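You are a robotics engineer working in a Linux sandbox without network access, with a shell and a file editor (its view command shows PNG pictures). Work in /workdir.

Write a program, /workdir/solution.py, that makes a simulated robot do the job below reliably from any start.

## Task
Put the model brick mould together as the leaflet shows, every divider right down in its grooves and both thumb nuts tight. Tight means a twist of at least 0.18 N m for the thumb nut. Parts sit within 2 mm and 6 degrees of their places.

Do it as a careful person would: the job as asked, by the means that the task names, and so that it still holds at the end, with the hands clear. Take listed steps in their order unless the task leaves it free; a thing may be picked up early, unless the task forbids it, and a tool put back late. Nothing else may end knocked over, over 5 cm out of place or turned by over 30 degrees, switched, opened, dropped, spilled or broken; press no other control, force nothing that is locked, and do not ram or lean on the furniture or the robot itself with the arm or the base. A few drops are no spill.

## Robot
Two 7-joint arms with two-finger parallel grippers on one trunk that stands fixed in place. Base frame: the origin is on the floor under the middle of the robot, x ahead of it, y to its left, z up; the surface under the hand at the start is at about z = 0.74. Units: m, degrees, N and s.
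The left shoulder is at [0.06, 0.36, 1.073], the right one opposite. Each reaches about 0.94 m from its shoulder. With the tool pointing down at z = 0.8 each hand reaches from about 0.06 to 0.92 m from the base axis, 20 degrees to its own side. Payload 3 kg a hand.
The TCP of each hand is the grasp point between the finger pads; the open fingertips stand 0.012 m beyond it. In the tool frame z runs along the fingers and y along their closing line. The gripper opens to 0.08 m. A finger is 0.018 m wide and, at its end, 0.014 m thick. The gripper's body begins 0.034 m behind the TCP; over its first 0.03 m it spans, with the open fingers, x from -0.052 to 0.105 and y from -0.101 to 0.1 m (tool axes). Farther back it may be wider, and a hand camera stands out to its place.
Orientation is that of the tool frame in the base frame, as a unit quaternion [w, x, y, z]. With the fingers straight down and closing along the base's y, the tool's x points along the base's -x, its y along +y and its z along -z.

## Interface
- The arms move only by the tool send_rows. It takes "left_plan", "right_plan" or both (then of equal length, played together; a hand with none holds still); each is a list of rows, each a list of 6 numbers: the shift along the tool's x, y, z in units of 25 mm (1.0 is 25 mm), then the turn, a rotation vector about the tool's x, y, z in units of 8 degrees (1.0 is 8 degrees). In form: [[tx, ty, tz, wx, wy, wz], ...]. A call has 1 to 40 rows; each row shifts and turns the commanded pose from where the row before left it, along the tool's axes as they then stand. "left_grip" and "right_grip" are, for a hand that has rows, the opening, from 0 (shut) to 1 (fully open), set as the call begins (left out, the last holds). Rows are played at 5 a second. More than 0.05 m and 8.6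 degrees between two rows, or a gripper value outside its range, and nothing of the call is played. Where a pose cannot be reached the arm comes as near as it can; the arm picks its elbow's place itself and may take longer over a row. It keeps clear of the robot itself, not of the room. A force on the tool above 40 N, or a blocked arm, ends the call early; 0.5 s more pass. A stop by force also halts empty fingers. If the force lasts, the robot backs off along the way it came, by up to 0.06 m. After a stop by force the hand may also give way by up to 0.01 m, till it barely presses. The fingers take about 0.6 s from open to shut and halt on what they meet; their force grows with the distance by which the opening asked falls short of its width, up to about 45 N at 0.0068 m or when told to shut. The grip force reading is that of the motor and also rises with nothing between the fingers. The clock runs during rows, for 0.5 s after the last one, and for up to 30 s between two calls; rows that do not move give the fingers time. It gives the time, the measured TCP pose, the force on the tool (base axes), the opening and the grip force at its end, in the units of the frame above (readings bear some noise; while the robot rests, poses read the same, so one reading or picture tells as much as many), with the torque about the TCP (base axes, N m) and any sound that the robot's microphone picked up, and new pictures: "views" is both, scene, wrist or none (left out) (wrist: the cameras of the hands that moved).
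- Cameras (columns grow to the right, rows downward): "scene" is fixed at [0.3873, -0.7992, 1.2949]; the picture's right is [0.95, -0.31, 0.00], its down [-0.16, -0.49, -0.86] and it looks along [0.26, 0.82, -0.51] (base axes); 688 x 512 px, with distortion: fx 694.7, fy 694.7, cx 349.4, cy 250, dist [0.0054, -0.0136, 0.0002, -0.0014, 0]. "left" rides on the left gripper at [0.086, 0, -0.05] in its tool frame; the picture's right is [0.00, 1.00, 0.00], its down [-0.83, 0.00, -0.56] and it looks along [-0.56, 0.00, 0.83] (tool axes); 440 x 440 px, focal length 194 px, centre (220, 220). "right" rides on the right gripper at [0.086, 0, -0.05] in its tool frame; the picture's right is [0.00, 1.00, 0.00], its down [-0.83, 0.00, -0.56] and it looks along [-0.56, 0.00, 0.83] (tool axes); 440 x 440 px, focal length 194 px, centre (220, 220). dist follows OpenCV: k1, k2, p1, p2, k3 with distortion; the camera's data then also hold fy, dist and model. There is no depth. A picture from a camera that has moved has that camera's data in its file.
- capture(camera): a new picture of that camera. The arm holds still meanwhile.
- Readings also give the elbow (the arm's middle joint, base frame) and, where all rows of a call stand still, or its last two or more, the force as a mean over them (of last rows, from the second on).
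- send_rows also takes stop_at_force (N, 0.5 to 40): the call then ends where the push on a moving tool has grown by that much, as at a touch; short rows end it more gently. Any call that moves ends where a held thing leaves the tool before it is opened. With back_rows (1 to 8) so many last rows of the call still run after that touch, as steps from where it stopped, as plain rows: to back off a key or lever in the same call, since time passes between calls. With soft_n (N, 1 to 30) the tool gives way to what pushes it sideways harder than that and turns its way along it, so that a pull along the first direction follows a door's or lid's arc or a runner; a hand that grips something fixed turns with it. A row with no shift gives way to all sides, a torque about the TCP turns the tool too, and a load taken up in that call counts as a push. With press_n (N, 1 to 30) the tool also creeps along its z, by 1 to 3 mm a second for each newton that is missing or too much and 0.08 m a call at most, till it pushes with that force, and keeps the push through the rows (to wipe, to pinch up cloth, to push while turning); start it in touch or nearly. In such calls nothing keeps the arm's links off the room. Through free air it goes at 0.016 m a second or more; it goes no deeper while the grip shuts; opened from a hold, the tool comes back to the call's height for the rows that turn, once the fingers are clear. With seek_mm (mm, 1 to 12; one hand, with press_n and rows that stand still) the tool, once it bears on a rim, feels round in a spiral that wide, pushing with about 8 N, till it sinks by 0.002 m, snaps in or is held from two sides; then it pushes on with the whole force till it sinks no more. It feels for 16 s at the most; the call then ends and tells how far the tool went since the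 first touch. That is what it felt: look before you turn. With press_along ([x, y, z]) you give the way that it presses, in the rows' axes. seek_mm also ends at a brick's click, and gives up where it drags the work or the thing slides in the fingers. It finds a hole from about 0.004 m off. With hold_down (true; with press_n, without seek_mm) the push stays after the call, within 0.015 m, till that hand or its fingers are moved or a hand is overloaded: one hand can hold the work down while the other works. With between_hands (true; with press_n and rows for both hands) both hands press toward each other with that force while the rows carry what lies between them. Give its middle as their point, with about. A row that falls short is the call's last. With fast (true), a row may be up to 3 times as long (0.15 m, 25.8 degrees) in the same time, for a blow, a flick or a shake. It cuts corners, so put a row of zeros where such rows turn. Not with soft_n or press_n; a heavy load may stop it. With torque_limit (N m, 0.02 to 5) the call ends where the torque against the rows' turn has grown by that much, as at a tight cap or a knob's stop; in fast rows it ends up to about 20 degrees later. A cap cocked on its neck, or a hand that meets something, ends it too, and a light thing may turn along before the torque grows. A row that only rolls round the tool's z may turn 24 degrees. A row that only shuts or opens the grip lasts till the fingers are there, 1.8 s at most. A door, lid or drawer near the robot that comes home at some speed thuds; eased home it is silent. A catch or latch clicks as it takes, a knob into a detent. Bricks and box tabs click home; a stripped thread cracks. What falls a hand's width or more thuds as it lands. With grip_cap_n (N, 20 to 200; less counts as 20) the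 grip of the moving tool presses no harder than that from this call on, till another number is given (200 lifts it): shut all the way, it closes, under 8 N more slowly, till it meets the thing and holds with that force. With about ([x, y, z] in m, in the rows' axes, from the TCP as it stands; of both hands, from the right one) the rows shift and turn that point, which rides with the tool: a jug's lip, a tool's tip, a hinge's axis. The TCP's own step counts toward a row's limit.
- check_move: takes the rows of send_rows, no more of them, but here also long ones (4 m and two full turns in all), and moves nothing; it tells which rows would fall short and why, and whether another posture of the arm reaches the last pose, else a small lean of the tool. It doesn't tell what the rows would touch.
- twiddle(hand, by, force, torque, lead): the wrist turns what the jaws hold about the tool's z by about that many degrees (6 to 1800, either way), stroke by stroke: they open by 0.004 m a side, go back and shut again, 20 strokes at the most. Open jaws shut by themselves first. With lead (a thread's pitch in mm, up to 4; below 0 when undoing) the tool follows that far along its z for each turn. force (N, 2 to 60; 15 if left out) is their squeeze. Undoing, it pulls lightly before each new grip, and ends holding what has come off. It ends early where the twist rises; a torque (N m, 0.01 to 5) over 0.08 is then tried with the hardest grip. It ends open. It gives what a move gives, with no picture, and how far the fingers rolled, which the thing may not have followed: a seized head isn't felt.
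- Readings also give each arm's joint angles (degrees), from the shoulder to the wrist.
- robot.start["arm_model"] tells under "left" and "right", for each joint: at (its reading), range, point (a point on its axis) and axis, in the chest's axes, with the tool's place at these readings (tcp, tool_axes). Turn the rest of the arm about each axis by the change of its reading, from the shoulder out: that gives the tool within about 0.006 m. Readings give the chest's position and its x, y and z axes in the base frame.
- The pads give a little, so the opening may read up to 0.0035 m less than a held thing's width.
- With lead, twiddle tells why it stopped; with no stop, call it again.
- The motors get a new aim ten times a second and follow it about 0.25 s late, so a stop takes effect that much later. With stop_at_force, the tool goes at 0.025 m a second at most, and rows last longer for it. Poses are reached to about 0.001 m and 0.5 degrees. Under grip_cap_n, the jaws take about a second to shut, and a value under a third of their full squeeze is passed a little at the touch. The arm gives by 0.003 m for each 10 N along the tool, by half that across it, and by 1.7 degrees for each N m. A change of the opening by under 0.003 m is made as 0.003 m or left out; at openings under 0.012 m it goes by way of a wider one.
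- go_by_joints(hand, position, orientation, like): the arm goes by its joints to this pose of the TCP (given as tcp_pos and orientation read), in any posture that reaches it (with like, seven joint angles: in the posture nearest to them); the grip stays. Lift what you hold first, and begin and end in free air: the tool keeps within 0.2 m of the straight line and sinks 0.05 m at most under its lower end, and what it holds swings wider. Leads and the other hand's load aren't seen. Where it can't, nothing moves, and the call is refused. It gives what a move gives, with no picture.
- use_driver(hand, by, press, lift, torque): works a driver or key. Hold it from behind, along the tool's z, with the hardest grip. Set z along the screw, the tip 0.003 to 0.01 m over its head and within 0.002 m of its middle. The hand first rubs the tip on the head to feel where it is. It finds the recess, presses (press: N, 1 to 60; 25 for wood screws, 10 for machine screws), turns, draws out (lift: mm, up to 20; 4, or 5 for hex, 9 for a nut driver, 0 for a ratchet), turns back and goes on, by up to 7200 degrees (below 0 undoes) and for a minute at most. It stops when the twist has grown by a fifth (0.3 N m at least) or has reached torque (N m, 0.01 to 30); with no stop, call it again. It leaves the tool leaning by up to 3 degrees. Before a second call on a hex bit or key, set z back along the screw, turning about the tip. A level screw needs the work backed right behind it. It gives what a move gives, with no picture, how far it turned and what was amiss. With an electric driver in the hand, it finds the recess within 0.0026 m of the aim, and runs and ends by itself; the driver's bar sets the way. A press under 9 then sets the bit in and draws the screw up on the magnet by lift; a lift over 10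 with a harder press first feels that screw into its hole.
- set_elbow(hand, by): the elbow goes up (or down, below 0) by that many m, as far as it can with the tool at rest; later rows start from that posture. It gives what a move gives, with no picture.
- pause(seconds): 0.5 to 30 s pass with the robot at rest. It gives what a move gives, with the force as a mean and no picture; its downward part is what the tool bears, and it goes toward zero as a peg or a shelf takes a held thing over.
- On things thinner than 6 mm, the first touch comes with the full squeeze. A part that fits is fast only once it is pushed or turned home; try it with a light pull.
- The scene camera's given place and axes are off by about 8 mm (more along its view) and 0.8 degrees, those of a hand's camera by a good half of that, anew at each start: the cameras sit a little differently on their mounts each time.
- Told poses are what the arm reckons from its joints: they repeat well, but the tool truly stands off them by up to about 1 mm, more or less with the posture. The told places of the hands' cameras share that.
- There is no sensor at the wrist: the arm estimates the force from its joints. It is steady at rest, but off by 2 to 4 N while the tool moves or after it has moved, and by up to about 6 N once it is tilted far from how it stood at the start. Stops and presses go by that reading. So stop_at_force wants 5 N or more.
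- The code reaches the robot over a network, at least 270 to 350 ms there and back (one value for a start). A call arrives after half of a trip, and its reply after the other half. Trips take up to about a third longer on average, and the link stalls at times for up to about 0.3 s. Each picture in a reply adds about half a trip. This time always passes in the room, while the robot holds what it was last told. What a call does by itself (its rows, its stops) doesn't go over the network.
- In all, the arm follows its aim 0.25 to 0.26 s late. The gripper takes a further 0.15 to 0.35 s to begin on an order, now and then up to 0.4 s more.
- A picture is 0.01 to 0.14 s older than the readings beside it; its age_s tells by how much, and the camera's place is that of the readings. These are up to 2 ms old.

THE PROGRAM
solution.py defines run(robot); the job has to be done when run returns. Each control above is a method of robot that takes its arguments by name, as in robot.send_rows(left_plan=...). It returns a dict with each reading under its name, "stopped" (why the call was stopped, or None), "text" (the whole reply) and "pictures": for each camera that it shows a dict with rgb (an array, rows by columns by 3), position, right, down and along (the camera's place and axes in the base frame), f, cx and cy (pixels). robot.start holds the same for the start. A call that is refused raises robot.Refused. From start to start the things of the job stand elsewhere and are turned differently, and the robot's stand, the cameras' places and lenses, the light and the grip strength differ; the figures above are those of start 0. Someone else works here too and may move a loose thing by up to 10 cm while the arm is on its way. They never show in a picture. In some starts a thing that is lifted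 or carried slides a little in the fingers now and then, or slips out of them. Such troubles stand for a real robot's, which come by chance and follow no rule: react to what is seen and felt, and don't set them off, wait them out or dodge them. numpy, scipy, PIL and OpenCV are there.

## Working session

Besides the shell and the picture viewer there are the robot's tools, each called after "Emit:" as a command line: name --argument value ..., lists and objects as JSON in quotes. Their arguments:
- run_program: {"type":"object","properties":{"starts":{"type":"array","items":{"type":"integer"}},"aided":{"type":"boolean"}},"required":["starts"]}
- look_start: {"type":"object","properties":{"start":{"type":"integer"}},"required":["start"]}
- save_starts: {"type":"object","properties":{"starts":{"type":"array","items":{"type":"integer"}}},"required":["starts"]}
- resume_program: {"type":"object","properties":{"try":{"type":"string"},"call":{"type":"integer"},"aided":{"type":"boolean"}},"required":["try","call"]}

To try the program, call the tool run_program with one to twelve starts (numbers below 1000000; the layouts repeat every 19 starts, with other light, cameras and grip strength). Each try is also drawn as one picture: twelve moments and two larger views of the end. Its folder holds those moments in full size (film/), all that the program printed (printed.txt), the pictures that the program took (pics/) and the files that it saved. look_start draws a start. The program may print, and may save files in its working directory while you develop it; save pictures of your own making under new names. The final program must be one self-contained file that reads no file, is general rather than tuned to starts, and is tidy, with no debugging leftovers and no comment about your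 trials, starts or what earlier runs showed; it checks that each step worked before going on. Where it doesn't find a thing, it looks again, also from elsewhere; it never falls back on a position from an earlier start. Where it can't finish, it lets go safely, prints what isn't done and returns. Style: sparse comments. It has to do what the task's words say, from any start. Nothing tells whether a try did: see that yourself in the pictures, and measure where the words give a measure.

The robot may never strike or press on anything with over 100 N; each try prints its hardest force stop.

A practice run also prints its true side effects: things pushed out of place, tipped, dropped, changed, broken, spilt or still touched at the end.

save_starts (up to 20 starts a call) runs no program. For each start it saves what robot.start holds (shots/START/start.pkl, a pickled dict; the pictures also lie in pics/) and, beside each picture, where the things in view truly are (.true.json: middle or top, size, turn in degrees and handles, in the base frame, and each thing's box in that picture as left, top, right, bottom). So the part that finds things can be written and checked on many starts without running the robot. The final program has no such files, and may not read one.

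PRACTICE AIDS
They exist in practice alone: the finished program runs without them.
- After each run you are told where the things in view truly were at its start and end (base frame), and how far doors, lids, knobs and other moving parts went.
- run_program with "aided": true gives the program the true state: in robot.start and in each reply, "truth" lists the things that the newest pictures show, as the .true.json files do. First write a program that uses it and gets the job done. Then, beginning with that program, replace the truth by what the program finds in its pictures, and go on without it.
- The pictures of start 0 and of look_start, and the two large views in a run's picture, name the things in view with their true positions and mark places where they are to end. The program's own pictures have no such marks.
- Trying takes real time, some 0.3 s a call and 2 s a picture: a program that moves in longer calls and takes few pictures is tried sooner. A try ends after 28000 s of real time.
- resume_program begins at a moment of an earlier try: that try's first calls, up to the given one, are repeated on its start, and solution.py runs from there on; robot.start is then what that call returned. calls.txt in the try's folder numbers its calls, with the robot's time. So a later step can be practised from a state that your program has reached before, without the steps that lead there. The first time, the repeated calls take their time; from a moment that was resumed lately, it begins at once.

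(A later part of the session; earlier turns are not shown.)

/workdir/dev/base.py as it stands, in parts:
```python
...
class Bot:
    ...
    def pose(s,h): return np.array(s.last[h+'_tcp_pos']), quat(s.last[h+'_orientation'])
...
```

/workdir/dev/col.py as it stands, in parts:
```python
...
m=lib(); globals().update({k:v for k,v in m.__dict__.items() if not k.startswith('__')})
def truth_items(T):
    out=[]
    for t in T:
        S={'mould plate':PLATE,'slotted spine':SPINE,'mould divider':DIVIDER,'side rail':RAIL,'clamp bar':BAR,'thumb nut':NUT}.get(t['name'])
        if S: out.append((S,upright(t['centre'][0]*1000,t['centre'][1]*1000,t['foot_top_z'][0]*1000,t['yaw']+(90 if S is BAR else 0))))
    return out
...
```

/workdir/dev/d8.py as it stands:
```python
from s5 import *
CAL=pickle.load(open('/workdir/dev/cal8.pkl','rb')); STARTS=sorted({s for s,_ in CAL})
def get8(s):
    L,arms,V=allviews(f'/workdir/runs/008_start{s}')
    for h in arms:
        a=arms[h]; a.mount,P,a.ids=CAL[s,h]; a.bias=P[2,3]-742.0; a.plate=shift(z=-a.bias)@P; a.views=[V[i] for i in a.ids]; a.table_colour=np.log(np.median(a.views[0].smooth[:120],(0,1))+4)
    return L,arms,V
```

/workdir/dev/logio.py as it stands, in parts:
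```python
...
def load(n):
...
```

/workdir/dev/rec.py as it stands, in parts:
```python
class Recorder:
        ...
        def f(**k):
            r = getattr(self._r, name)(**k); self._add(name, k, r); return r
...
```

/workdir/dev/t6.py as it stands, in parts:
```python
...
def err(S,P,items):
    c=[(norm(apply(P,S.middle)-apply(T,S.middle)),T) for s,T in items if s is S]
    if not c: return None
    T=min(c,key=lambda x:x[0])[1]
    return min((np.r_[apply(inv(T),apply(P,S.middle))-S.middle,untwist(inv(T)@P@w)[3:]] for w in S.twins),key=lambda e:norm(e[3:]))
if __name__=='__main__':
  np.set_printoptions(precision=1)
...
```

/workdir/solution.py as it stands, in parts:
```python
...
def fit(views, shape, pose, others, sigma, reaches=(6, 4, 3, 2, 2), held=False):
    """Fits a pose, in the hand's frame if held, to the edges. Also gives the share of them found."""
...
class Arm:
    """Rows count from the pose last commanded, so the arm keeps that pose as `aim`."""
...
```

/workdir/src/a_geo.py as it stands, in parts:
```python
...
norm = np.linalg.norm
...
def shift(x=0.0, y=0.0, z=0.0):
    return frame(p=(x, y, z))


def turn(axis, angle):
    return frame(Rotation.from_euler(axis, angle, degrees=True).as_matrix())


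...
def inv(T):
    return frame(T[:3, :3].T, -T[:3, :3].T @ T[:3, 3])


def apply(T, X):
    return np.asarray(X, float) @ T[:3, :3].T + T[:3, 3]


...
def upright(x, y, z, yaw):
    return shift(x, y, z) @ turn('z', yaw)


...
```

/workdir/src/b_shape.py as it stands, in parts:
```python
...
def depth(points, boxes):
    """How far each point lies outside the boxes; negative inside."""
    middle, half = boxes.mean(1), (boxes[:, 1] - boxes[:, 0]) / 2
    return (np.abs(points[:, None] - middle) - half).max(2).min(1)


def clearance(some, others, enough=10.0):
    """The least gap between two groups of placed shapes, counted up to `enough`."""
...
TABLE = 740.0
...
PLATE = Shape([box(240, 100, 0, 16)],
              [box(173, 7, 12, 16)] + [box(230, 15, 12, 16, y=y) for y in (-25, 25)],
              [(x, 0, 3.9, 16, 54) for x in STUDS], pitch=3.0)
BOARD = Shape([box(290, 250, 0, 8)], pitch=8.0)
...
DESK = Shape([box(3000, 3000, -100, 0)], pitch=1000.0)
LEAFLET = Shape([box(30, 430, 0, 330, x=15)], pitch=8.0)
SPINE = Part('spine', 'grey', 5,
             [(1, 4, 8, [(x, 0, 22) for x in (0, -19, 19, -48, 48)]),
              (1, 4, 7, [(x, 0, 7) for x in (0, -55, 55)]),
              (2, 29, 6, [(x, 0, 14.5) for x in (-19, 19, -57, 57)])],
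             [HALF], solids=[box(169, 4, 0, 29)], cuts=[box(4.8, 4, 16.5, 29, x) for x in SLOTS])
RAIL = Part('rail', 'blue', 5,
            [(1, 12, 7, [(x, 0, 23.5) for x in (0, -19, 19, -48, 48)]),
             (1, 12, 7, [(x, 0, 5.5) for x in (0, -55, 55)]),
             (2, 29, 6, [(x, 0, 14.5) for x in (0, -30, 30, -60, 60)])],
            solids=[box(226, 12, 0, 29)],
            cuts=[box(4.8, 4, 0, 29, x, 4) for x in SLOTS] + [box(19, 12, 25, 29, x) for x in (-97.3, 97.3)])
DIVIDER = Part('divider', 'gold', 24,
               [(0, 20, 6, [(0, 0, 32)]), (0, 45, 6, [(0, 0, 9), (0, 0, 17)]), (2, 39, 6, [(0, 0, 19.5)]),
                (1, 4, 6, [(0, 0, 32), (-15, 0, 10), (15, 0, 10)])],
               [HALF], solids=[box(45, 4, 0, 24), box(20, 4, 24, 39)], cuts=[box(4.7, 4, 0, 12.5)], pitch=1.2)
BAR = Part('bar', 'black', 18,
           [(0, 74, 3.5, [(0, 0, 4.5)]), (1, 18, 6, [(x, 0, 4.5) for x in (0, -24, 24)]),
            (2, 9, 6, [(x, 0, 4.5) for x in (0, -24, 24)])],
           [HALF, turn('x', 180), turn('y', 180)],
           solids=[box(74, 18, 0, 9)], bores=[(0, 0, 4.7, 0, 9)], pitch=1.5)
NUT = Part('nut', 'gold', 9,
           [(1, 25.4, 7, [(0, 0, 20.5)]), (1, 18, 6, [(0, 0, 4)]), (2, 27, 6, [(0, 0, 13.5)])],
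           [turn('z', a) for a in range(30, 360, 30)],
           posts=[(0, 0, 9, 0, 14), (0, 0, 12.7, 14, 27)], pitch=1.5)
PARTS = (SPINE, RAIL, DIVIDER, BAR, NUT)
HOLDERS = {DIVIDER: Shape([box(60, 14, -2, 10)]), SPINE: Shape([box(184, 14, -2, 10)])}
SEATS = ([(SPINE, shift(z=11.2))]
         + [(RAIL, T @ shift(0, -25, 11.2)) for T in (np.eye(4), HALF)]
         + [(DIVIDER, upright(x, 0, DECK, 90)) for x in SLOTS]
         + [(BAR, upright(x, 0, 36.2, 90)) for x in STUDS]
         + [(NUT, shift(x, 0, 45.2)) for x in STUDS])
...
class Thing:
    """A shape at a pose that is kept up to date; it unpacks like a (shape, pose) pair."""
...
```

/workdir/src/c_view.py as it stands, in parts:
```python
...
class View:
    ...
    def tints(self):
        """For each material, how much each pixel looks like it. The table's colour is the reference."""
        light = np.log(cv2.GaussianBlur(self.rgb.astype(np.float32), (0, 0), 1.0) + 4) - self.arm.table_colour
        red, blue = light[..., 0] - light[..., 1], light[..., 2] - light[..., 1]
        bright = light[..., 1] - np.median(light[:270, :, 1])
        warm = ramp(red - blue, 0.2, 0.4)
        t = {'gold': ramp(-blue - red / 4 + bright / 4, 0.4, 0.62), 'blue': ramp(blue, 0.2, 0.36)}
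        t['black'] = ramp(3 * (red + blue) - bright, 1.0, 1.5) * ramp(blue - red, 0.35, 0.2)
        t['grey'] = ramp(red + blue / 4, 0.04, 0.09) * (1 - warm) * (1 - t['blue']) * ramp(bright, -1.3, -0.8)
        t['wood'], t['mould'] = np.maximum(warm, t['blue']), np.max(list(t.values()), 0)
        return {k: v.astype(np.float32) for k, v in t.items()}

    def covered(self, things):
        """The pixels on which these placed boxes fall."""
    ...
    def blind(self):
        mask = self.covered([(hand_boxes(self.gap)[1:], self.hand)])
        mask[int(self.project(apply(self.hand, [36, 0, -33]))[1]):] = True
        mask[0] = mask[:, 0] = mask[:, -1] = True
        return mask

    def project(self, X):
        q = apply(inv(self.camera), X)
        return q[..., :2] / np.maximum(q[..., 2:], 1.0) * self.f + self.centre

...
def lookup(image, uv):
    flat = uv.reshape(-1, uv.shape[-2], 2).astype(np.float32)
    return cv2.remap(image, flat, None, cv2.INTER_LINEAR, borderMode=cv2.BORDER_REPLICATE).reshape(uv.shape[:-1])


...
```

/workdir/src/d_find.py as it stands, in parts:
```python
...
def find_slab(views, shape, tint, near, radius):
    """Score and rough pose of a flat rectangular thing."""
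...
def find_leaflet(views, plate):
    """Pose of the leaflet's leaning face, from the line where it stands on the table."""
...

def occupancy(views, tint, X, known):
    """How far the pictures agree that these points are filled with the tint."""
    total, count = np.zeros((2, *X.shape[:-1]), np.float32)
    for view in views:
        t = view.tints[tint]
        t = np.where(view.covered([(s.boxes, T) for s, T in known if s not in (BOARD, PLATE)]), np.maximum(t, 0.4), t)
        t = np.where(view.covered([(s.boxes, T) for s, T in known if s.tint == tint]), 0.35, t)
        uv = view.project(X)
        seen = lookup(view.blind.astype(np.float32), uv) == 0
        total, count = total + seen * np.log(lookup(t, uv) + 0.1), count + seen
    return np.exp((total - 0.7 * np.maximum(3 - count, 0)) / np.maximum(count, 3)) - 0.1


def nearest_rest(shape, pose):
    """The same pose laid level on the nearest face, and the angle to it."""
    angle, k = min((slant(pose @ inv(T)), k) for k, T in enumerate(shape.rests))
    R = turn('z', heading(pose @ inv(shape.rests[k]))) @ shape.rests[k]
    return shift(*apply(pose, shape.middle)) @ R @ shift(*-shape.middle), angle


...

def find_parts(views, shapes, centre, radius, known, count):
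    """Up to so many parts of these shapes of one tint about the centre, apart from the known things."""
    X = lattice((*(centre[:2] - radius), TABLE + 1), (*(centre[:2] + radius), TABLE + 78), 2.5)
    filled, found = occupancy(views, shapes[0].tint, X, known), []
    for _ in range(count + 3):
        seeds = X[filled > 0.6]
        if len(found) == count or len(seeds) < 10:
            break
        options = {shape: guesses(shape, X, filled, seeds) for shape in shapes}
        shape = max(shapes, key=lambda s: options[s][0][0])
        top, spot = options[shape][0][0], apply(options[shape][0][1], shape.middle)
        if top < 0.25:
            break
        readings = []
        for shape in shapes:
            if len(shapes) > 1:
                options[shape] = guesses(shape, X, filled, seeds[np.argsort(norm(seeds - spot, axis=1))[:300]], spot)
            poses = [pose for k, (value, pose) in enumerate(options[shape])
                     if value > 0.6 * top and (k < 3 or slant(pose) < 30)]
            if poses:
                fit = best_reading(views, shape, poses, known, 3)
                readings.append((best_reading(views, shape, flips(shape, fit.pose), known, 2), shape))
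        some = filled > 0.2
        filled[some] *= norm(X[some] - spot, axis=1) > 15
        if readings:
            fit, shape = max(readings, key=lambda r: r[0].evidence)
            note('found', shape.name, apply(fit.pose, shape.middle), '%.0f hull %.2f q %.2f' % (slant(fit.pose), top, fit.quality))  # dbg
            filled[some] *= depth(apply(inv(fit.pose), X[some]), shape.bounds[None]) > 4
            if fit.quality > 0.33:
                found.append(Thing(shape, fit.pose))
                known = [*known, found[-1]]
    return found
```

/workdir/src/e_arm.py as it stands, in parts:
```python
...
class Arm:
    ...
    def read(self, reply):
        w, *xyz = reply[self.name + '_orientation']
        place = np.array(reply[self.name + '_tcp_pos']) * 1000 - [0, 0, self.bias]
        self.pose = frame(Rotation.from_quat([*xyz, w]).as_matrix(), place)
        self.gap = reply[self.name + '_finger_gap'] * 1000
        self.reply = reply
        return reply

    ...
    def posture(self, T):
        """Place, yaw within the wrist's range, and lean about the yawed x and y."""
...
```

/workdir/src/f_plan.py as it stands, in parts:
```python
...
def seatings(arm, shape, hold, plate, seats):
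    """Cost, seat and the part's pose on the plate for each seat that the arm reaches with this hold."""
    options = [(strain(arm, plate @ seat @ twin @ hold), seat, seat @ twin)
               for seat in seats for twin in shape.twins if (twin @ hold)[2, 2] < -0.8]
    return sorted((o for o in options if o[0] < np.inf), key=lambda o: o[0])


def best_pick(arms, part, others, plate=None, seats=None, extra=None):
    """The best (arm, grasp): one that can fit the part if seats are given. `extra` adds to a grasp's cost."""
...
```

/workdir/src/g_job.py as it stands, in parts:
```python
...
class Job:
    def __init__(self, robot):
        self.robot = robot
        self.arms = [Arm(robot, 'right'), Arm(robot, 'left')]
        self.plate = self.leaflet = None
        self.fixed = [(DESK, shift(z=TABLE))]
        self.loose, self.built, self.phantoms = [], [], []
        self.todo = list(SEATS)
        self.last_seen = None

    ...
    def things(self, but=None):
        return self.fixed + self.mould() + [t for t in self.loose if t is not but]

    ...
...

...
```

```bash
            fit = max((self.fit_mould([view], pose @ T, 4) for T in (np.eye(4), HALF)), key=lambda f: f.evidence)
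            note('mould', fit.pose[:3, 3], heading(fit.pose), score, fit.quality)  # dbg
            if score > 0.5 and fit.quality > 0.15:
                self.plate = fit.pose
                return
        raise Setback('the mould plate is not to be seen')

    def set_up(self, arm):
        """Learns how this hand's camera sits, from the fingers and the plate. Gives the wide picture."""
        for attempt in range(4):
            arm.mount = MOUNT
            wide = self.look_from(arm, viewpoint(CENTRE + [0, 50 * (-1) ** attempt * (attempt > 1), 0], 0, 330), 80)
            arm.table_colour = np.log(np.median(wide.smooth[:120], (0, 1)) + 4)
            rough_mount(wide)
            score, plate = find_slab([wide], PLATE, 'grey', CENTRE, 300)
            if score < 0.5:
                continue
            self.plate = plate = self.fit_mould([wide], plate, 4).pose
            s = -arm.side
            views = [self.look_from(arm, viewpoint(plate[:3, 3] + [x, s * y, 16], s * yaw, distance, pitch), gap)
                     for x, y, yaw, distance, pitch, gap in ((-20, 0, 0, 190, 0, 80), (-20, -40, -45, 190, -10, 40),
                                                             (0, -40, 30, 160, -25, 80), (0, -40, 90, 170, -25, 80))]
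            plate = calibrate(views, plate)
            arm.aim = shift(z=PLATE_Z - plate[2, 3]) @ arm.aim
            arm.bias += plate[2, 3] - PLATE_Z
            fits = [self.fit_mould([view], plate, 0.5) for view in views]
            note('setup', arm.name, score, plate[:3, 3], heading(plate), untwist(inv(MOUNT) @ arm.mount), np.array([f.quality for f in fits]))  # dbg
            if min(f.quality for f in fits) > 0.2:
                self.plate = fits[0].pose
                return wide
        raise Setback('the mould plate is not to be seen')

    def collect(self, views, shapes, centre, radius):
        """Adds the missing parts of these shapes that the pictures show to the loose ones."""
        for tint in {shape.tint for shape in shapes}:
            kinds = [shape for shape in PARTS if shape.tint == tint and self.seats(shape)]
            missing = sum(len(self.seats(s)) - sum(t.shape is s for t in self.loose) for s in kinds)
            self.loose += find_parts(views, kinds, centre, radius, self.things() + self.phantoms, max(missing, 1))

    def explore(self):
        pictures, boards = [], []
        for arm in self.arms:
            self.park(self.other(arm))
            wide = self.set_up(arm)
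            pictures.append(wide)
            self.leaflet = find_leaflet(pictures, self.plate)[1]
            near = self.plate[:3, 3] + [0, 285 * arm.side, 0]
            near[0] = 710
            views = self.survey(arm, near, 270)
            pictures += views
            score, board = find_slab(views, BOARD, 'wood', near, 200)
            fit = align(views, [(BOARD, np.eye(4))], board, [], board, [3, 3, 0.3, 0.05, 0.05, 1.5])
            note('board', score, fit.pose[:3, 3], heading(fit.pose), fit.quality)  # dbg
            if score > 0.5:
                self.fixed.append((BOARD, upright(*fit.pose[:2, 3], TABLE, heading(fit.pose))))
            boards.append((views, fit.pose[:3, 3]))
        self.leaflet = find_leaflet(pictures, self.plate)[1]
        self.fixed.append((LEAFLET, self.leaflet))
        note('leaflet', self.leaflet[:3, 3], heading(self.leaflet))  # dbg
        for views, centre in boards:
            self.collect(views, PARTS, centre, 170)
        self.fixed += [(HOLDERS[t.shape], t.pose) for t in self.loose if in_holder(*t)]

    def search(self, shape, enough):
        """Looks round the table, beginning where the part was last, till enough of its kind are known."""
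        x, y = self.plate[:2, 3]
        places = [(self.last_seen, 210)] * (self.last_seen is not None)
        places += [(T[:3, 3], 270) for s, T in self.fixed if s is BOARD][::-1 if shape in HOLDERS else 1]
        places += [(self.plate[:3, 3], 240)] + [(np.array([480, y + dy, 0]), 270) for dy in (0, -280, 280)]
        places += [(np.array([700, y + dy, 0]), 270) for dy in (-480, 480)]
        for centre, distance in places:
            if sum(t.shape is shape for t in self.loose) >= enough:
                break
            note('search', shape.name, centre)  # dbg
            arm = self.arms[int(centre[1] > 20)]
            self.collect(self.survey(arm, centre, distance), [shape], centre, 0.7 * distance)
        self.last_seen = None

    def lose(self, part, why):
        self.loose.remove(part)
        self.last_seen = part.middle
        raise Setback(f'the {part.shape.name} {why}')

    # ---- handling

    def pick(self, arm, part, grasp):
        shape, others = part.shape, self.things(part)
        level = lies_level(shape, part.pose, others)
        hand = part.pose @ grasp.reach
        above = upright(*hand[:3, 3] + [0, 0, 60], arm.posture(hand)[3]) @ DOWN @ shift(-62)
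        views = [self.look_from(arm, above, max(grasp.opening, 40))]
        first = refine(views, shape, part.pose, others, 3.5, level)
        note('pick', shape.name, arm.name, views[0].tag, level, 'q %.2f' % first.quality, offset(shape, part.pose, first.pose), 'hand', arm.posture(hand), 'open', grasp.opening, grasp.hold[:3, 3])  # dbg
        if first.quality < 0.25:
            self.lose(part, 'is not where it was')
        self.travel(arm, first.pose @ grasp.reach @ shift(z=-28), grasp.opening)
        views.append(arm.look())
        second = refine(views[1:], shape, first.pose, others, 2, level)
        both = refine(views, shape, first.pose, others, 1.5, level)
        note('  near', 'q %.2f %.2f' % (second.quality, both.quality), offset(shape, first.pose, second.pose), offset(shape, first.pose, both.pose))  # dbg
        if second.quality < 0.2 or apart(shape, first.pose, second.pose) > 4:
            self.lose(part, 'has been moved')
        rival = max((refine(views, shape, T, others, 1.5, level) for T in flips(shape, both.pose)[1:]),
                    key=lambda f: f.evidence, default=both)
        if rival.evidence > 1.12 * both.evidence:
            part.pose = rival.pose
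            raise Setback(f'the {shape.name} lies the other way round')
        moved, part.pose = apart(shape, part.pose, both.pose), both.pose
        hand = part.pose @ grasp.reach
        if moved > 4 and (clearance(hand_at(hand, grasp.opening), others) < 0.3 or arm.slack(hand) < 2):
            raise Setback(f'the {shape.name} needs another grasp')
        arm.move(hand @ shift(z=-22), step=10)
        left = arm.feel(shift(z=-1.0 * grasp.thin) @ hand, 3)
        if left < 4:
            arm.grip(0)
        note('  shut', 'left %.1f' % left, arm.gap, 'rival %.2f' % (rival.evidence / both.evidence))  # dbg
        if not arm.holds(grasp.width):
            arm.grip(grasp.opening)
            self.lose(part, 'was missed')
        self.loose.remove(part)
        arm.load, arm.grasp = Thing(shape, inv(grasp.hold)), grasp
        arm.move(shift(z=18) @ arm.aim, step=6)

    def measure_load(self, arm, view):
        """Finds how the part sits in the fingers; it may have slid down or swung about the pinch."""
        shape, best = arm.load.shape, None
        pose, pivot = view.hand @ inv(arm.grasp.hold), view.hand @ shift(z=6)
        sideways = 0.4 + 2 * norm(view.hand[2, :2]) + arm.grasp.thin
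        for sigma in ([sideways, 0.3, 2.2, 0.5, 2.5, 0.1 if shape is NUT else 0.8], [2.5, 0.6, 4, 2, 12, 2]):
            fit = align([view], [(shape, np.eye(4))], pose, [], pivot, sigma)
            note('  load', view.tag, untwist(inv(pivot) @ fit.pose @ inv(pose) @ pivot), 'q %.2f' % fit.quality)  # dbg
            if best is None or fit.quality > best.quality + 0.12:
                best = fit
            if best.quality > 0.45:
                break
        if best.quality < 0.1:
            raise Setback(f'the {shape.name} is askew in the fingers')
        arm.load.pose = inv(view.hand) @ best.pose

    def measure_both(self, arm, free=True):
        """Fits the load and the mould in one picture, so that the camera's errors cancel."""
        view = arm.look(free)
        self.measure_load(arm, view)
        fit = self.fit_mould([view], self.plate, 2.5 if free else 1, [(arm.load.shape, view.hand @ arm.load.pose)])
        note('  plate', untwist(inv(self.plate) @ fit.pose), 'q %.2f' % fit.quality)  # dbg
        if fit.quality < 0.12:
            return None
        self.plate = fit.pose
        return view.hand @ arm.load.pose

    def put_down(self, arm):
        """Sets the load on the free table in front, where both hands reach it."""
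        shape = arm.load.shape
        self.travel(arm, self.aloft(arm, arm.aim))
        try:
            self.measure_load(arm, arm.look())
        except Setback:
            arm.load.pose = inv(arm.grasp.hold)
        held, options = arm.load.pose, []
        for rest, yaw, dx, dy in itertools.product(shape.rests, range(0, 360, 30), (0, -40, 40), range(-180, 181, 60)):
            pose = shift(*BENCH + [dx, dy, 0]) @ turn('z', yaw) @ rest @ shift(*-shape.middle)
            pose = shift(z=TABLE - apply(pose, shape.corners)[:, 2].min()) @ pose
            hand = pose @ inv(held)
            if slant(hand @ DOWN) < 50:
                options.append((strain(arm, hand) + slant(hand @ DOWN) + 0.1 * (abs(dx) + abs(dy)) + 15 * abs(pose[0, 0]), pose))
        around = self.things()[1:]
        pose = next((pose for _, pose in sorted(options, key=lambda o: o[0]) if clearance(
            [(shape, pose), *hand_at(pose @ inv(held), 80)], around, 20) >= 20), None)
        if pose is None:
            raise Setback('there is no room to put a part down')
        hand = pose @ inv(held)
        self.travel(arm, shift(z=14) @ hand)
        left = arm.feel(shift(z=-6) @ hand)
        note('down', shape.name, pose[:3, 3], slant(pose), arm.posture(hand), 'left %.1f' % left)  # dbg
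        arm.let_go(min(80, arm.grasp.width + 16))
        self.loose.append(Thing(shape, pose))
        arm.move(arm.aim @ shift(z=-30), step=10)

    def hand_over(self, giver, taken):
        taker, shape = self.other(giver), giver.load.shape
        self.travel(giver, self.aloft(giver, giver.aim))
        self.measure_load(giver, giver.look())
        given = inv(giver.load.pose)
        for pose in meetings(giver, taker, given, taken.hold, BENCH + [30, 0, 130])[:12]:
            rise = max((self.aloft(arm, pose @ T) - pose @ T)[2, 3] for arm, T in ((giver, given), (taker, taken.hold)))
            pose = shift(z=rise) @ pose
            ways = [pose @ taken.hold @ shift(z=z) for z in (-150, 0)]
            if giver.can_follow(pose @ given, pose @ given @ shift(z=-90)) and taker.can_follow(*ways):
                break
        else:
            raise Setback('the hands cannot meet')
        note('meet', giver.posture(pose @ given), taker.posture(pose @ taken.hold), taken.hold[:3, 3])  # dbg
        self.travel(giver, pose @ given)
        view = giver.look()
        self.measure_load(giver, view)
        pose = view.hand @ giver.load.pose
        fingers, views = hand_at(view.hand, giver.gap), []
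        self.travel(taker, pose @ taken.hold @ shift(z=-150), taken.opening)
        for back in (70, 26):
            taker.move(pose @ taken.hold @ shift(z=-back), step=20)
            views.append(taker.look())
            fit = align(views, [(shape, np.eye(4))], pose, fingers, pose @ shift(*shape.middle), [2.5] * 3 + [1.5] * 3)
            note('  take', views[-1].tag, offset(shape, pose, fit.pose), 'q %.2f' % fit.quality)  # dbg
            if fit.quality < 0.15:
                raise Setback(f'the {shape.name} is not seen in the other hand')
            pose = fit.pose
        taker.move(pose @ taken.hold @ shift(z=-20), step=10)
        if taker.feel(pose @ taken.hold, 3) < 4:
            taker.grip(0)
        note('  taken', taker.gap, taker.reply[taker.name + '_ft_force'])  # dbg
        if not taker.holds(taken.width):
            taker.grip(taken.opening)
            raise Setback(f'the {shape.name} was missed in the other hand')
        giver.let_go(min(80, giver.grasp.width + 12))
        taker.load, taker.grasp = Thing(shape, inv(taken.hold)), taken
        giver.move(giver.aim @ shift(z=-30), step=8)
        giver.move(giver.aim @ shift(z=-100))
        self.park(giver)

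    def insert(self, arm):
        """Fits the load in an open seat and lets go. Gives that seat, or None if the arm reaches none."""
        shape = arm.load.shape
        self.park(self.other(arm))
        for _ in range(3):
            options = seatings(arm, shape, arm.grasp.hold, self.plate, self.seats(shape))
            if not options:
                return None
            _, seat, place = options[0]
            goal = lambda height: shift(z=height) @ self.plate @ place @ inv(arm.load.pose)
            self.travel(arm, self.aloft(arm, goal(shape.entry + 15)))
            if self.measure_both(arm) is not None:
                break
            self.find_mould(arm)
        else:
            raise Setback('the mould is not seen clearly')
        home = 7 if shape is NUT else 1.3
        for attempt in range(3):
            arm.move(self.aloft(arm, goal(0)), goal(shape.entry + 4), step=12) if not attempt else arm.move(shift(z=shape.entry + 4 - height) @ arm.aim, step=4)
            if self.measure_both(arm) is None:
                raise Setback('the mould has been moved')
            arm.move(goal(shape.entry + 2), step=3)
            arm.feel(goal(-2.5))
            for remedy in (self.wiggle, self.feel_round, None):
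                pose = self.measure_both(arm, False)
                if pose is None:
                    raise Setback('the mould has been moved')
                error = apply(inv(self.plate @ place) @ pose, shape.corners) - shape.corners
                height = (error @ place[2, :3]).mean()
                note('  depth', error.mean(0), 'F', arm.reply[arm.name + '_ft_force'])  # dbg
                if height < home and norm(error.mean(0)[:2]) < 2:
                    return seat
                if remedy:
                    remedy(arm, shape)
        arm.move(shift(z=shape.entry + 4) @ arm.aim, step=4)
        raise Setback(f'the {shape.name} does not go in')

    def wiggle(self, arm, shape):
        """Presses lightly while turning the part a little to and fro."""
        angle = np.degrees(1.2 / shape.lever[2])
        centre = shift(*(arm.aim @ arm.load.pose)[:3, 3])
        poses = [centre @ upright(0.5 * np.sin(2 * a), 0.5 * np.sin(3 * a), 0, angle * np.sin(a)) @ inv(centre) @ arm.aim
                 for a in np.linspace(0, 4 * np.pi, 29)]
        arm.play(poses, press_n=7, press_along=(-arm.aim[2, :3]).tolist())

    def feel_round(self, arm, shape):
        arm.play([arm.aim] * 3, press_n=12, seek_mm=3, press_along=(-arm.aim[2, :3]).tolist())

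    def tighten(self, arm, seat):
        """Runs the nut down from the open or shut fingers about its head."""
        for _ in range(5):
            reply = arm.read(self.robot.twiddle(hand=arm.name, by=1800, lead=LEAD, torque=TORQUE))
            arm.aim = arm.pose
            note('  twiddle', reply['time'], reply.get('fingers rolled'), reply['stopped'], arm.pose[:3, 3])  # dbg
            if reply['stopped']:
                return 'torque' in reply['stopped']
        return False

    def judge(self, views, shape, seat):
        """Pose of the part at a seat as the pictures show it against the mould, or None if it isn't there."""
        rest = [(s, T) for s, T in self.mould()]
        for view in views:
            fit = self.fit_mould([view], self.plate, 1.5, [(shape, self.plate @ seat)])
            view.drift = inv(view.tool) @ self.plate @ inv(fit.pose) @ view.hand
        pose = self.plate @ seat
        fit = align(views, [(shape, np.eye(4))], pose, rest, pose @ shift(*shape.middle),
                    np.r_[0.7, 0.7, 2.5, np.degrees(2 / shape.lever[:2]), np.degrees(0.7 / shape.lever[2])])
        note('judge', shape.name, views[0].tag, offset(shape, pose, fit.pose), 'apart %.1f q %.2f' % (apart(shape, pose, fit.pose), fit.quality))  # dbg
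        return fit.pose if fit.quality > 0.1 else None

    def finish(self, arm, seat):
        """Lets go of the part in its seat, tightens it if it is a nut, and checks that it sits right."""
        shape, hand = arm.load.shape, arm.aim
        opening = widest(hand, arm.grasp.width, self.mould(), (5, 3, 1.75))[0]
        tight = True
        if shape is NUT:
            if slant(hand @ DOWN) > 1.5:
                arm.let_go(opening)
                arm.move(upright(*(self.plate @ seat)[:2, 3], hand[2, 3], arm.posture(hand)[3]) @ DOWN, step=2)
            arm.load = None
            tight = self.tighten(arm, seat)
        arm.let_go(opening)
        self.last_seen = (self.plate @ seat)[:3, 3]
        arm.move(arm.aim @ shift(z=-28), step=7)
        yaw, target = arm.posture(arm.aim)[3], apply(self.plate @ seat, shape.middle)
        yaw += 80 if yaw < arm.middle_yaw(arm.aim) else -80
        views = [arm.look(), self.look_from(arm, viewpoint(target, yaw, 130, -10), 80)]
        pose = self.judge(views, shape, seat)
        if pose is None:
            raise Setback(f'the {shape.name} is not in its seat')
        self.last_seen = None
        if apart(shape, self.plate @ seat, pose) > 1.8 or not tight:
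            self.loose.append(Thing(shape, pose))
            raise Setback(f'the {shape.name} is not right down')
        self.todo = [(s, T) for s, T in self.todo if T is not seat]
        self.built.append((shape, seat))

    def advance(self, shape):
        """Fits one part of this kind, or brings it a step nearer to that."""
        seats = self.seats(shape)
        self.search(shape, len(seats) if self.last_seen is not None else 1)
        parts = [t for t in self.loose if t.shape is shape]
        if not parts:
            raise Setback(f'a {shape.name} is not to be found')
        part = min(parts, key=lambda t: norm(t.middle - self.plate[:3, 3]))
        others, takes = self.things(part), {}

        def passing(arm, grasp):
            takes[id(grasp)] = best_take(self.other(arm), shape, grasp, self.plate, seats, self.mould())
            return takes[id(grasp)][0]

        plan = best_pick(self.arms, part, others, self.plate, seats)
        direct = plan is not None
        stands = shape not in HOLDERS and any(slant(part.pose @ twin) < 20 for twin in shape.twins)
        if not plan and not stands and (shape is NUT or part.middle[0] < BENCH[0] + 60):
            plan = best_pick(self.arms, part, others, extra=passing)
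        taken = takes[id(plan[1])][1] if plan and not direct else None
        plan = plan or best_pick(self.arms, part, others)
        if not plan:
            self.lose(part, 'is out of reach')
        arm, grasp = plan
        note('==', shape.name, arm.name, 'direct' if direct else 'pass' if taken else 'stage', arm.reply['time'])  # dbg
        self.pick(arm, part, grasp)
        if taken:
            self.hand_over(arm, taken)
            arm = self.other(arm)
        seat = self.insert(arm) if direct or taken else None
        if seat is None:
            self.put_down(arm)
        else:
            self.finish(arm, seat)

    def recover(self):
        """Gets both hands empty and clear."""
        for arm in sorted(self.arms, key=lambda a: a.load is not None):
            if arm.load and not arm.holds(arm.grasp.width):
                self.last_seen, arm.load = arm.pose[:3, 3], None
            if slant(arm.aim @ DOWN) > 35 and not arm.load:
                arm.go(arm.aim @ shift(z=-100), step=15)
                self.park(arm)
            if arm.load:
                self.put_down(arm)

    def build(self):
        self.explore()
        for shape in PARTS:
            tries = 0
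            while self.seats(shape):
                tries += 1
                if tries > 12 + sum(s is shape for s, _ in SEATS):
                    raise Setback(f'the {shape.name} could not be fitted')
                try:
                    self.recover()
                    self.advance(shape)
                except Setback as setback:
                    note('!!', setback)  # dbg
                    print(setback)


def run(robot):
    robot = Recorder(robot)  # dbg
    job = Job(robot)
    job = hook(job)  # dbg
    try:
        job.build()
    except (Setback, robot.Refused) as trouble:
        print('Giving up:', trouble)
    for step in (job.recover, *(functools.partial(job.park, arm) for arm in job.arms)):
        try:
            step()
        except (Setback, robot.Refused) as trouble:
            print(trouble)
    if job.todo:
        print('Not done:', ', '.join(shape.name for shape, _ in job.todo))
    else:
        print('The mould is together and both nuts are tight.')
E
python3 - <<'E'
s=open('/workdir/src/d_find.py').read()
s=s.replace('''def lowest(''','''def apart(shape, A, B):
    """The greatest way that a point of the part goes from one pose to the other."""
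    X = [[0, 0, 0], [0, 0, 27]] if shape is NUT else shape.corners
    return norm(apply(A, X) - apply(B, X), axis=1).max()


def lowest(''')
open('/workdir/src/d_find.py','w').write(s)
s=open('/workdir/src/c_view.py').read()
i=s.index("def rough_mount"); j=s.index("def calibrate")
s=s[:i]+'''def rough_mount(view):
    """Moves the camera on its mount until the finger pads fall where the picture shows them."""
    light = np.log(view.smooth.mean(2) + 20)
    for span, step, side in ((14, 1.0, 2.0), (1.5, 0.25, 1.2)):
        moves = np.array(list(itertools.product(np.arange(-span, span + 0.01, step), repeat=3)))
        X, _, n = pad_edges(view)
        uv = view.project(X[None] - (moves @ view.hand[:3, :3].T)[:, None])
        score = np.clip(lookup(light, uv + side * n) - lookup(light, uv - side * n), -0.5, 1.2).mean(1)
        view.arm.mount = shift(*moves[score.argmax()]) @ view.arm.mount


'''+s[j:]
open('/workdir/src/c_view.py','w').write(s)
E
cat > dev/dbg.py <<'E'

np.set_printoptions(precision=1, suppress=True, linewidth=250)
def note(*a):
    with open('dbg.txt','a') as f: print(*['%.2f'%x if isinstance(x,float) else x for x in a],file=f)
def offset(shape,A,B): return np.r_[apply(inv(A)@B,shape.middle)-shape.middle,untwist(inv(A)@B)[3:]]
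def hook(job): return job
E
python3 - <<'E'
s=open('/workdir/dev/viz.py').read()
s=s.replace("for f in files)\n","for f in files)+open('/workdir/dev/dbg.py').read().replace(\"open('dbg.txt','a')\",\"open('/dev/stdout','a')\")\n")
open('/workdir/dev/viz.py','w').write(s)
E
cat > dev/t7.py <<'E'
from t6 import *
m.note=lambda *a:log.append(a)
for s in (3,7,12):
    L,arms,V=get8(s); items=truth_items(L[0][2]['truth']); t=time.time()
    for h,a in arms.items():
        q2,B=find_slab(a.views[5:],BOARD,'wood',np.array([700,a.plate[1,3]+(285 if h=='left' else -285)]),150)
        for ks,n in (([SPINE],1),([RAIL],2),([DIVIDER,NUT],7),([BAR],2)):
            log=[]; F=find_parts(a.views[5:],ks,B[:3,3],170,[(PLATE,a.plate),(BOARD,B)],n)
            print(s,h,len(F),' | '.join(l[1][:3]+' '+l[3].replace('hull ','').replace('q ','') for l in log))
    print(time.time()-t)
E
export OMP_NUM_THREADS=1 OPENBLAS_NUM_THREADS=1; python3 dev/t7.py
```

```text
3 left 1 spi 0 0.70 0.70
3 left 0 
3 left 7 div 0 0.88 0.67 | div 0 0.78 0.64 | div 0 0.80 0.67 | div 0 0.79 0.64 | div 0 0.73 0.59 | div 0 0.34 0.64 | div 0 0.33 0.65
3 left 0 
3 right 1 spi 143 0.75 0.40
3 right 2 rai 0 0.80 0.90 | rai 0 0.73 0.94
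3 right 5 nut 0 0.86 0.90 | nut 0 0.84 0.89 | nut 180 0.38 0.40 | nut 0 0.37 0.90 | nut 163 0.29 -0.01 | nut 0 0.26 0.86 | div 91 0.25 -1.00
3 right 2 bar 0 0.74 0.87 | bar 0 0.72 0.89
54.96166753768921
7 left 1 spi 0 0.71 0.76
7 left 0 
7 left 5 div 0 0.84 0.73 | div 0 0.77 0.70 | div 0 0.76 0.60 | div 0 0.59 0.59 | div 0 0.52 0.62
7 left 0 bar 90 0.32 0.12
7 right 1 spi 139 0.63 0.37
7 right 2 rai 0 0.81 0.91 | rai 0 0.78 0.88
7 right 4 nut 0 0.88 0.86 | nut 0 0.86 0.84 | nut 5 0.37 0.69 | nut 0 0.31 0.83
7 right 2 bar 0 0.80 0.88 | bar 0 0.79 0.93
38.70798182487488
12 left 1 spi 0 0.70 0.57
12 left 0 
12 left 7 div 0 0.84 0.63 | div 0 0.77 0.52 | div 0 0.75 0.48 | div 0 0.75 0.45 | div 0 0.64 0.48 | div 0 0.58 0.48 | div 0 0.33 0.48
12 left 0 bar 99 0.34 0.06
12 right 0 spi 89 0.54 0.07 | spi 139 0.51 0.24 | spi 13 0.43 0.05 | spi 87 0.52 0.01
12 right 2 rai 0 0.83 0.93 | rai 0 0.79 0.88
12 right 3 nut 0 0.88 0.87 | nut 0 0.72 0.81 | nut 0 0.33 0.80 | nut 98 0.33 0.22
12 right 2 bar 0 0.79 0.88 | bar 0 0.75 0.85
52.991044759750366
```

```bash
cd /workdir; export OMP_NUM_THREADS=1 OPENBLAS_NUM_THREADS=1; python3 - <<'E'
s=open('src/d_find.py').read()
s=s.replace("if top < 0.25:","if top < 0.38:")
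s=s.replace("            if fit.quality > 0.33:\n","            if fit.quality > 0.33 and plausible(shape, fit.pose, known):\n")
s=s.replace('''def find_parts(''','''def plausible(shape, pose, others):
    """Whether a part could rest so: neither in mid-air nor inside something."""
    core = apply(pose, shape.core + shape.middle)
    inside = max((depth(apply(inv(T), core), s.boxes) < 0.5).mean() for s, T in others if s not in HOLDERS.values())
    return inside < 0.3 and clearance([(shape, pose)], others) < 4


def find_parts(''')
open('src/d_find.py','w').write(s)
s=open('src/c_view.py').read()
s=s.replace("        t['wood'], t['mould']","        t['grey'] = cv2.morphologyEx(t['grey'], cv2.MORPH_OPEN, np.ones((3, 3)))\n        t['wood'], t['mould']")
open('src/c_view.py','w').write(s)
s=open('src/g_job.py').read()
s=s.replace("for tint in {shape.tint for shape in shapes}:","for tint in dict.fromkeys(shape.tint for shape in shapes):").replace("self.collect(views, PARTS, centre, 170)","self.collect(views, PARTS[1:] + PARTS[:1], centre, 170)")
s=s.replace("self.things() + self.phantoms, max(missing, 1))","self.things(), missing)").replace("self.loose, self.built, self.phantoms = [], [], []","self.loose, self.built = [], []")
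s=s.replace("            self.loose += find_parts(views, kinds,","            if missing > 0:\n                self.loose += find_parts(views, kinds,")
open('src/g_job.py','w').write(s)
E
cat > dev/t7.py <<'E'
from t6 import *
m.note=lambda *a:log.append(a)
for s in [int(x) for x in sys.argv[1:]]:
    L,arms,V=get8(s); items=truth_items(L[0][2]['truth']); t=time.time(); out=[]
    Lf=find_leaflet([v for b in arms.values() for v in b.views[:1]+b.views[5:]],arms['left'].plate)[1]
    for h,a in arms.items():
        q2,B=find_slab(a.views[5:],BOARD,'wood',np.array([700,a.plate[1,3]+(285 if h=='left' else -285)]),150)
        known=[(DESK,shift(z=TABLE)),(PLATE,a.plate),(BOARD,B),(LEAFLET,Lf)]
        for ks,n in (([RAIL],2),([DIVIDER,NUT],7),([BAR],2),([SPINE],1)):
            log=[]; F=find_parts(a.views[5:],ks,B[:3,3],170,known,n); known+=F
            out.append('%s%d/%d'%(ks[0].name[0],len(F),len(log))+''.join('!' for f in F if err(f.shape,f.pose,items) is None or abs(err(f.shape,f.pose,items)[:5]).max()>3))
    print(s,*out,round(time.time()-t))
E
(python3 dev/t7.py 3 7 12 9 & python3 dev/t7.py 0 5 10 18; wait)
cat > dev/t8.py <<'E'
from col import *
import json
def arm(n):
    a=Arm.__new__(Arm); a.name=n; a.side=1 if n=='left' else -1; a.shoulder=np.array([60.,360*a.side,1073]); return a
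A=[arm('right'),arm('left')]; np.set_printoptions(precision=0)
def world(s):
    T=tab.load(s); it=truth_items(T); P=shift(z=2)@[p for S,p in it if S is PLATE][0]
    B=[(BOARD,upright(t['centre'][0]*1000,t['centre'][1]*1000,740,t['yaw']+90+90)) for t in T if 'board' in t['name']]
    c=[b for _,b in B if b[1,3]<0][0]
    fixed=[(DESK,shift(z=740)),*B,(LEAFLET,shift(c[0,3]+166,c[1,3]+280,740)@turn('y',34))]+[(HOLDERS[S],p) for S,p in it if S in HOLDERS]
    return P,fixed,[Thing(S,p) for S,p in it if S is not PLATE]
if __name__=='__main__':
  for s in [int(x) for x in sys.argv[1:]]:
    P,fixed,loose=world(s); built=[]; todo=list(SEATS); t=time.time(); o=[]
    for S in PARTS:
        while any(q is S for q,_ in todo):
            seats=[T for q,T in todo if q is S]; c=[x for x in loose if x.shape is S]
            if not c: todo=[x for x in todo if x[1] is not seats[0]]; built.append((S,seats[0])); continue
            part=min(c,key=lambda x:norm(x.middle-P[:3,3])); loose.remove(part); others=fixed+[(PLATE,P)]+[(q,P@T) for q,T in built]+loose
            plan=best_pick(A,part,others,P,seats); seat=seats[0]
            if plan: seat=seatings(plan[0],S,plan[1].hold,P,seats)[0][1]
            p=plan or best_pick(A,part,others)
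            o.append(S.name[0]+(':%s%s'%(p[0].name[0].upper(),'' if plan else '*')+str([int(round(x)) for x in (*p[0].posture(part.pose@p[1].reach)[3:],p[1].hold[0,3],p[1].hold[2,3],p[1].opening-p[1].width)]).replace(' ','') if p else ':NONE'))
            todo=[x for x in todo if x[1] is not seat]; built.append((S,seat))
    print(s,*o,'%.0fs'%(time.time()-t))
E
python3 dev/t8.py 0 1 2 8 11 17 18
```

```text
0 r0/0 d5/10 b0/0 s1/1! r2/2 d2/7 b2/2 s0/4 81
5 r0/0 d5/10 b0/0 s1/1 r2/4 d2/6 b2/2 s0/0 75
10 r0/0 d5/10 b0/0 s1/1 r2/2 d2/8 b2/2 s0/0 94
18 r0/0 d5/10 b0/2 s1/1 r2/2 d2/6 b2/2 s0/4 89
3 r0/0 d5/10 b0/0 s1/1! r2/2 d2/8 b2/2 s0/4 84
7 r0/0 d5/10 b0/2 s1/1 r2/2! d2/6 b2/2 s0/4 87
12 r0/0 d5/10 b0/0 s1/1 r2/2 d2/6 b2/2 s0/4 88
9 r0/0 d5/10 b0/0 s1/1 r2/2 d2/6 b2/2 s1/2! 87
0 s:L[-98,0,0,0,26,16] r:R[88,0,0,0,28,16] r:R[-92,0,0,0,28,16] d:L[-8,0,0,0,38,16] d:L[-8,0,0,0,38,16] d:L[-8,0,0,0,38,16] d:L[-8,0,0,0,38,16] d:L[-8,0,0,0,38,16] b:R[88,0,0,0,13,6] b:L[-92,0,-15,0,15,6] n:R[58,0,0,0,26,16] n:R*[58,0,0,0,26,16] 20s
1 s:L[-94,0,0,0,26,16] r:R[89,0,0,0,28,16] r:R[-91,6,0,0,28,16] d:L[-4,0,0,0,38,16] d:L[-4,0,0,0,38,16] d:L[-4,0,0,0,38,16] d:L[-4,0,0,0,38,16] d:L[-4,0,-15,0,39,16] b:R[89,0,0,0,13,6] b:R[-91,0,-15,0,15,6] n:R[59,0,0,0,26,16] n:R[29,0,0,0,26,16] 1s
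2 s:L[-89,0,0,0,26,16] r:R[87,-11,0,0,28,16] r:R[-89,0,0,0,28,16] d:L[1,0,0,0,38,16] d:L[1,0,0,0,38,16] d:L[1,0,0,0,38,16] d:L[1,0,0,0,38,16] d:L[1,0,0,0,38,16] b:R[91,0,0,0,13,6] b:R[91,0,0,0,13,6] n:R[61,0,0,0,26,16] n:R[31,0,0,0,26,16] 1s
8 s:L[-90,0,0,0,26,16] r:R[90,0,0,0,28,16] r:R[-95,11,0,-19,28,16] d:L[0,0,0,0,38,16] d:L[0,0,0,0,38,16] d:L[0,0,0,0,38,16] d:L[0,0,0,0,38,16] d:L[0,0,0,0,38,16] b:R[90,0,0,0,13,6] b:R*[90,0,0,0,13,6] n:R[60,0,0,0,26,16] n:R*[60,0,0,0,26,16] 2s
11 s:L[-93,0,0,0,26,16] r:R[89,0,0,19,28,16] r:R*[89,-15,0,0,28,16] d:L[-3,0,0,0,38,16] d:L[-3,0,0,0,38,16] d:L[-3,0,0,0,38,16] d:L[-3,0,0,0,38,16] d:L[-3,0,0,0,38,16] b:R[89,0,0,0,13,6] b:L[-91,0,-15,0,15,6] n:R[59,0,0,0,26,16] n:R*[59,0,0,0,26,16] 2s
17 s:L[-87,0,0,0,26,16] r:R[91,0,0,0,28,16] r:R[-89,0,0,0,28,16] d:L[3,0,0,0,38,16] d:L[3,0,0,0,38,16] d:L[3,0,0,0,38,16] d:L[3,0,0,0,38,16] d:L[3,0,0,0,38,16] b:R[91,0,0,0,13,6] b:R[91,0,0,0,13,6] n:R[31,0,0,0,26,16] n:R[31,0,0,0,26,16] 1s
18 s:L[-90,0,0,0,26,16] r:R[90,0,0,0,28,16] r:R*[90,-6,0,0,28,16] d:L[0,0,0,0,38,16] d:L[0,0,0,0,38,16] d:L[0,0,0,0,38,16] d:L[0,0,0,0,38,16] d:L[0,0,0,0,38,16] b:R[90,0,0,0,13,6] b:L[-90,0,0,0,13,6] n:L[-90,0,0,0,26,16] n:R[60,0,0,0,26,16] 1s
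```

```bash
cd /workdir; export OMP_NUM_THREADS=1 OPENBLAS_NUM_THREADS=1; python3 - <<'E'
s=open('src/d_find.py').read()
i=s.index("def occupancy("); j=s.index("def nearest_rest")
s=s[:i]+'''def occupancy(views, pixels, tint, known):
    """How far the pictures agree that the points seen at these pixels are filled with the tint."""
    total = count = 0
    for view, uv in zip(views, pixels):
        t = view.tints[tint]
        t = np.where(view.covered([(s.boxes, T) for s, T in known if isinstance(s, Part)]), np.maximum(t, 0.4), t)
        t = np.where(view.covered([(s.boxes, T) for s, T in known if s.tint == tint]), 0.35, t)
        seen = lookup(view.blind.astype(np.float32), uv) == 0
        total, count = total + seen * lookup(np.log(t + 0.1), uv), count + seen
    return np.exp((total - 0.7 * np.maximum(3 - count, 0)) / np.maximum(count, 3)) - 0.1


'''+s[j:]
s=s.replace('''    filled, found = occupancy(views, shapes[0].tint, X, known), []
    for _ in range(count + 3):
''','''    pixels, found = [view.project(X).astype(np.float32) for view in views], []
    open_ = np.all([apply(inv(T), X)[..., 0] < -3 for s, T in known if s is LEAFLET] + [X[..., 2] > 0], 0)
    for _ in range(count + 2):
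        filled = occupancy(views, pixels, shapes[0].tint, known) * open_
''')
s=s.replace('''        some = filled > 0.2
        filled[some] *= norm(X[some] - spot, axis=1) > 15
''','''        some = filled > 0.2
        open_[some] &= norm(X[some] - spot, axis=1) > 15
''').replace("            filled[some] *= depth(","            open_[some] &= depth(")
open('src/d_find.py','w').write(s)
s=open('dev/t7.py').read()
s=s.replace("''.join('!' for f in F","''.join('!'+str(err(f.shape,f.pose,items))+str(log) for f in F")
open('dev/t7.py','w').write(s)
E
(python3 dev/t7.py 3 7 12 9 & python3 dev/t7.py 0 5 10 18; wait) | cut -c1-420
```

```text
3 r0/0 d5/5 b0/0 s1/1 r2/2 d2/2 b2/2 s0/3 38
7 r0/0 d5/5 b0/2 s1/1 r2/2 d2/2 b2/2 s0/3 41
12 r0/0 d5/5 b0/0 s1/2 r2/2 d2/2 b2/2 s0/3 44
9 r0/0 d5/5 b0/0 s1/1 r2/2 d2/2 b2/2 s0/3 37
0 r0/0 d5/5 b0/0 s1/1 r2/2 d2/2 b2/2 s0/3 43
5 r0/0 d5/5 b0/0 s1/1 r2/2 d2/2 b2/2 s0/3 40
10 r0/0 d5/5 b0/0 s1/1 r2/2 d2/2 b2/2 s0/3 44
18 r0/0 d5/5 b0/2 s1/1 r2/2 d2/2 b2/2 s0/3 40
```

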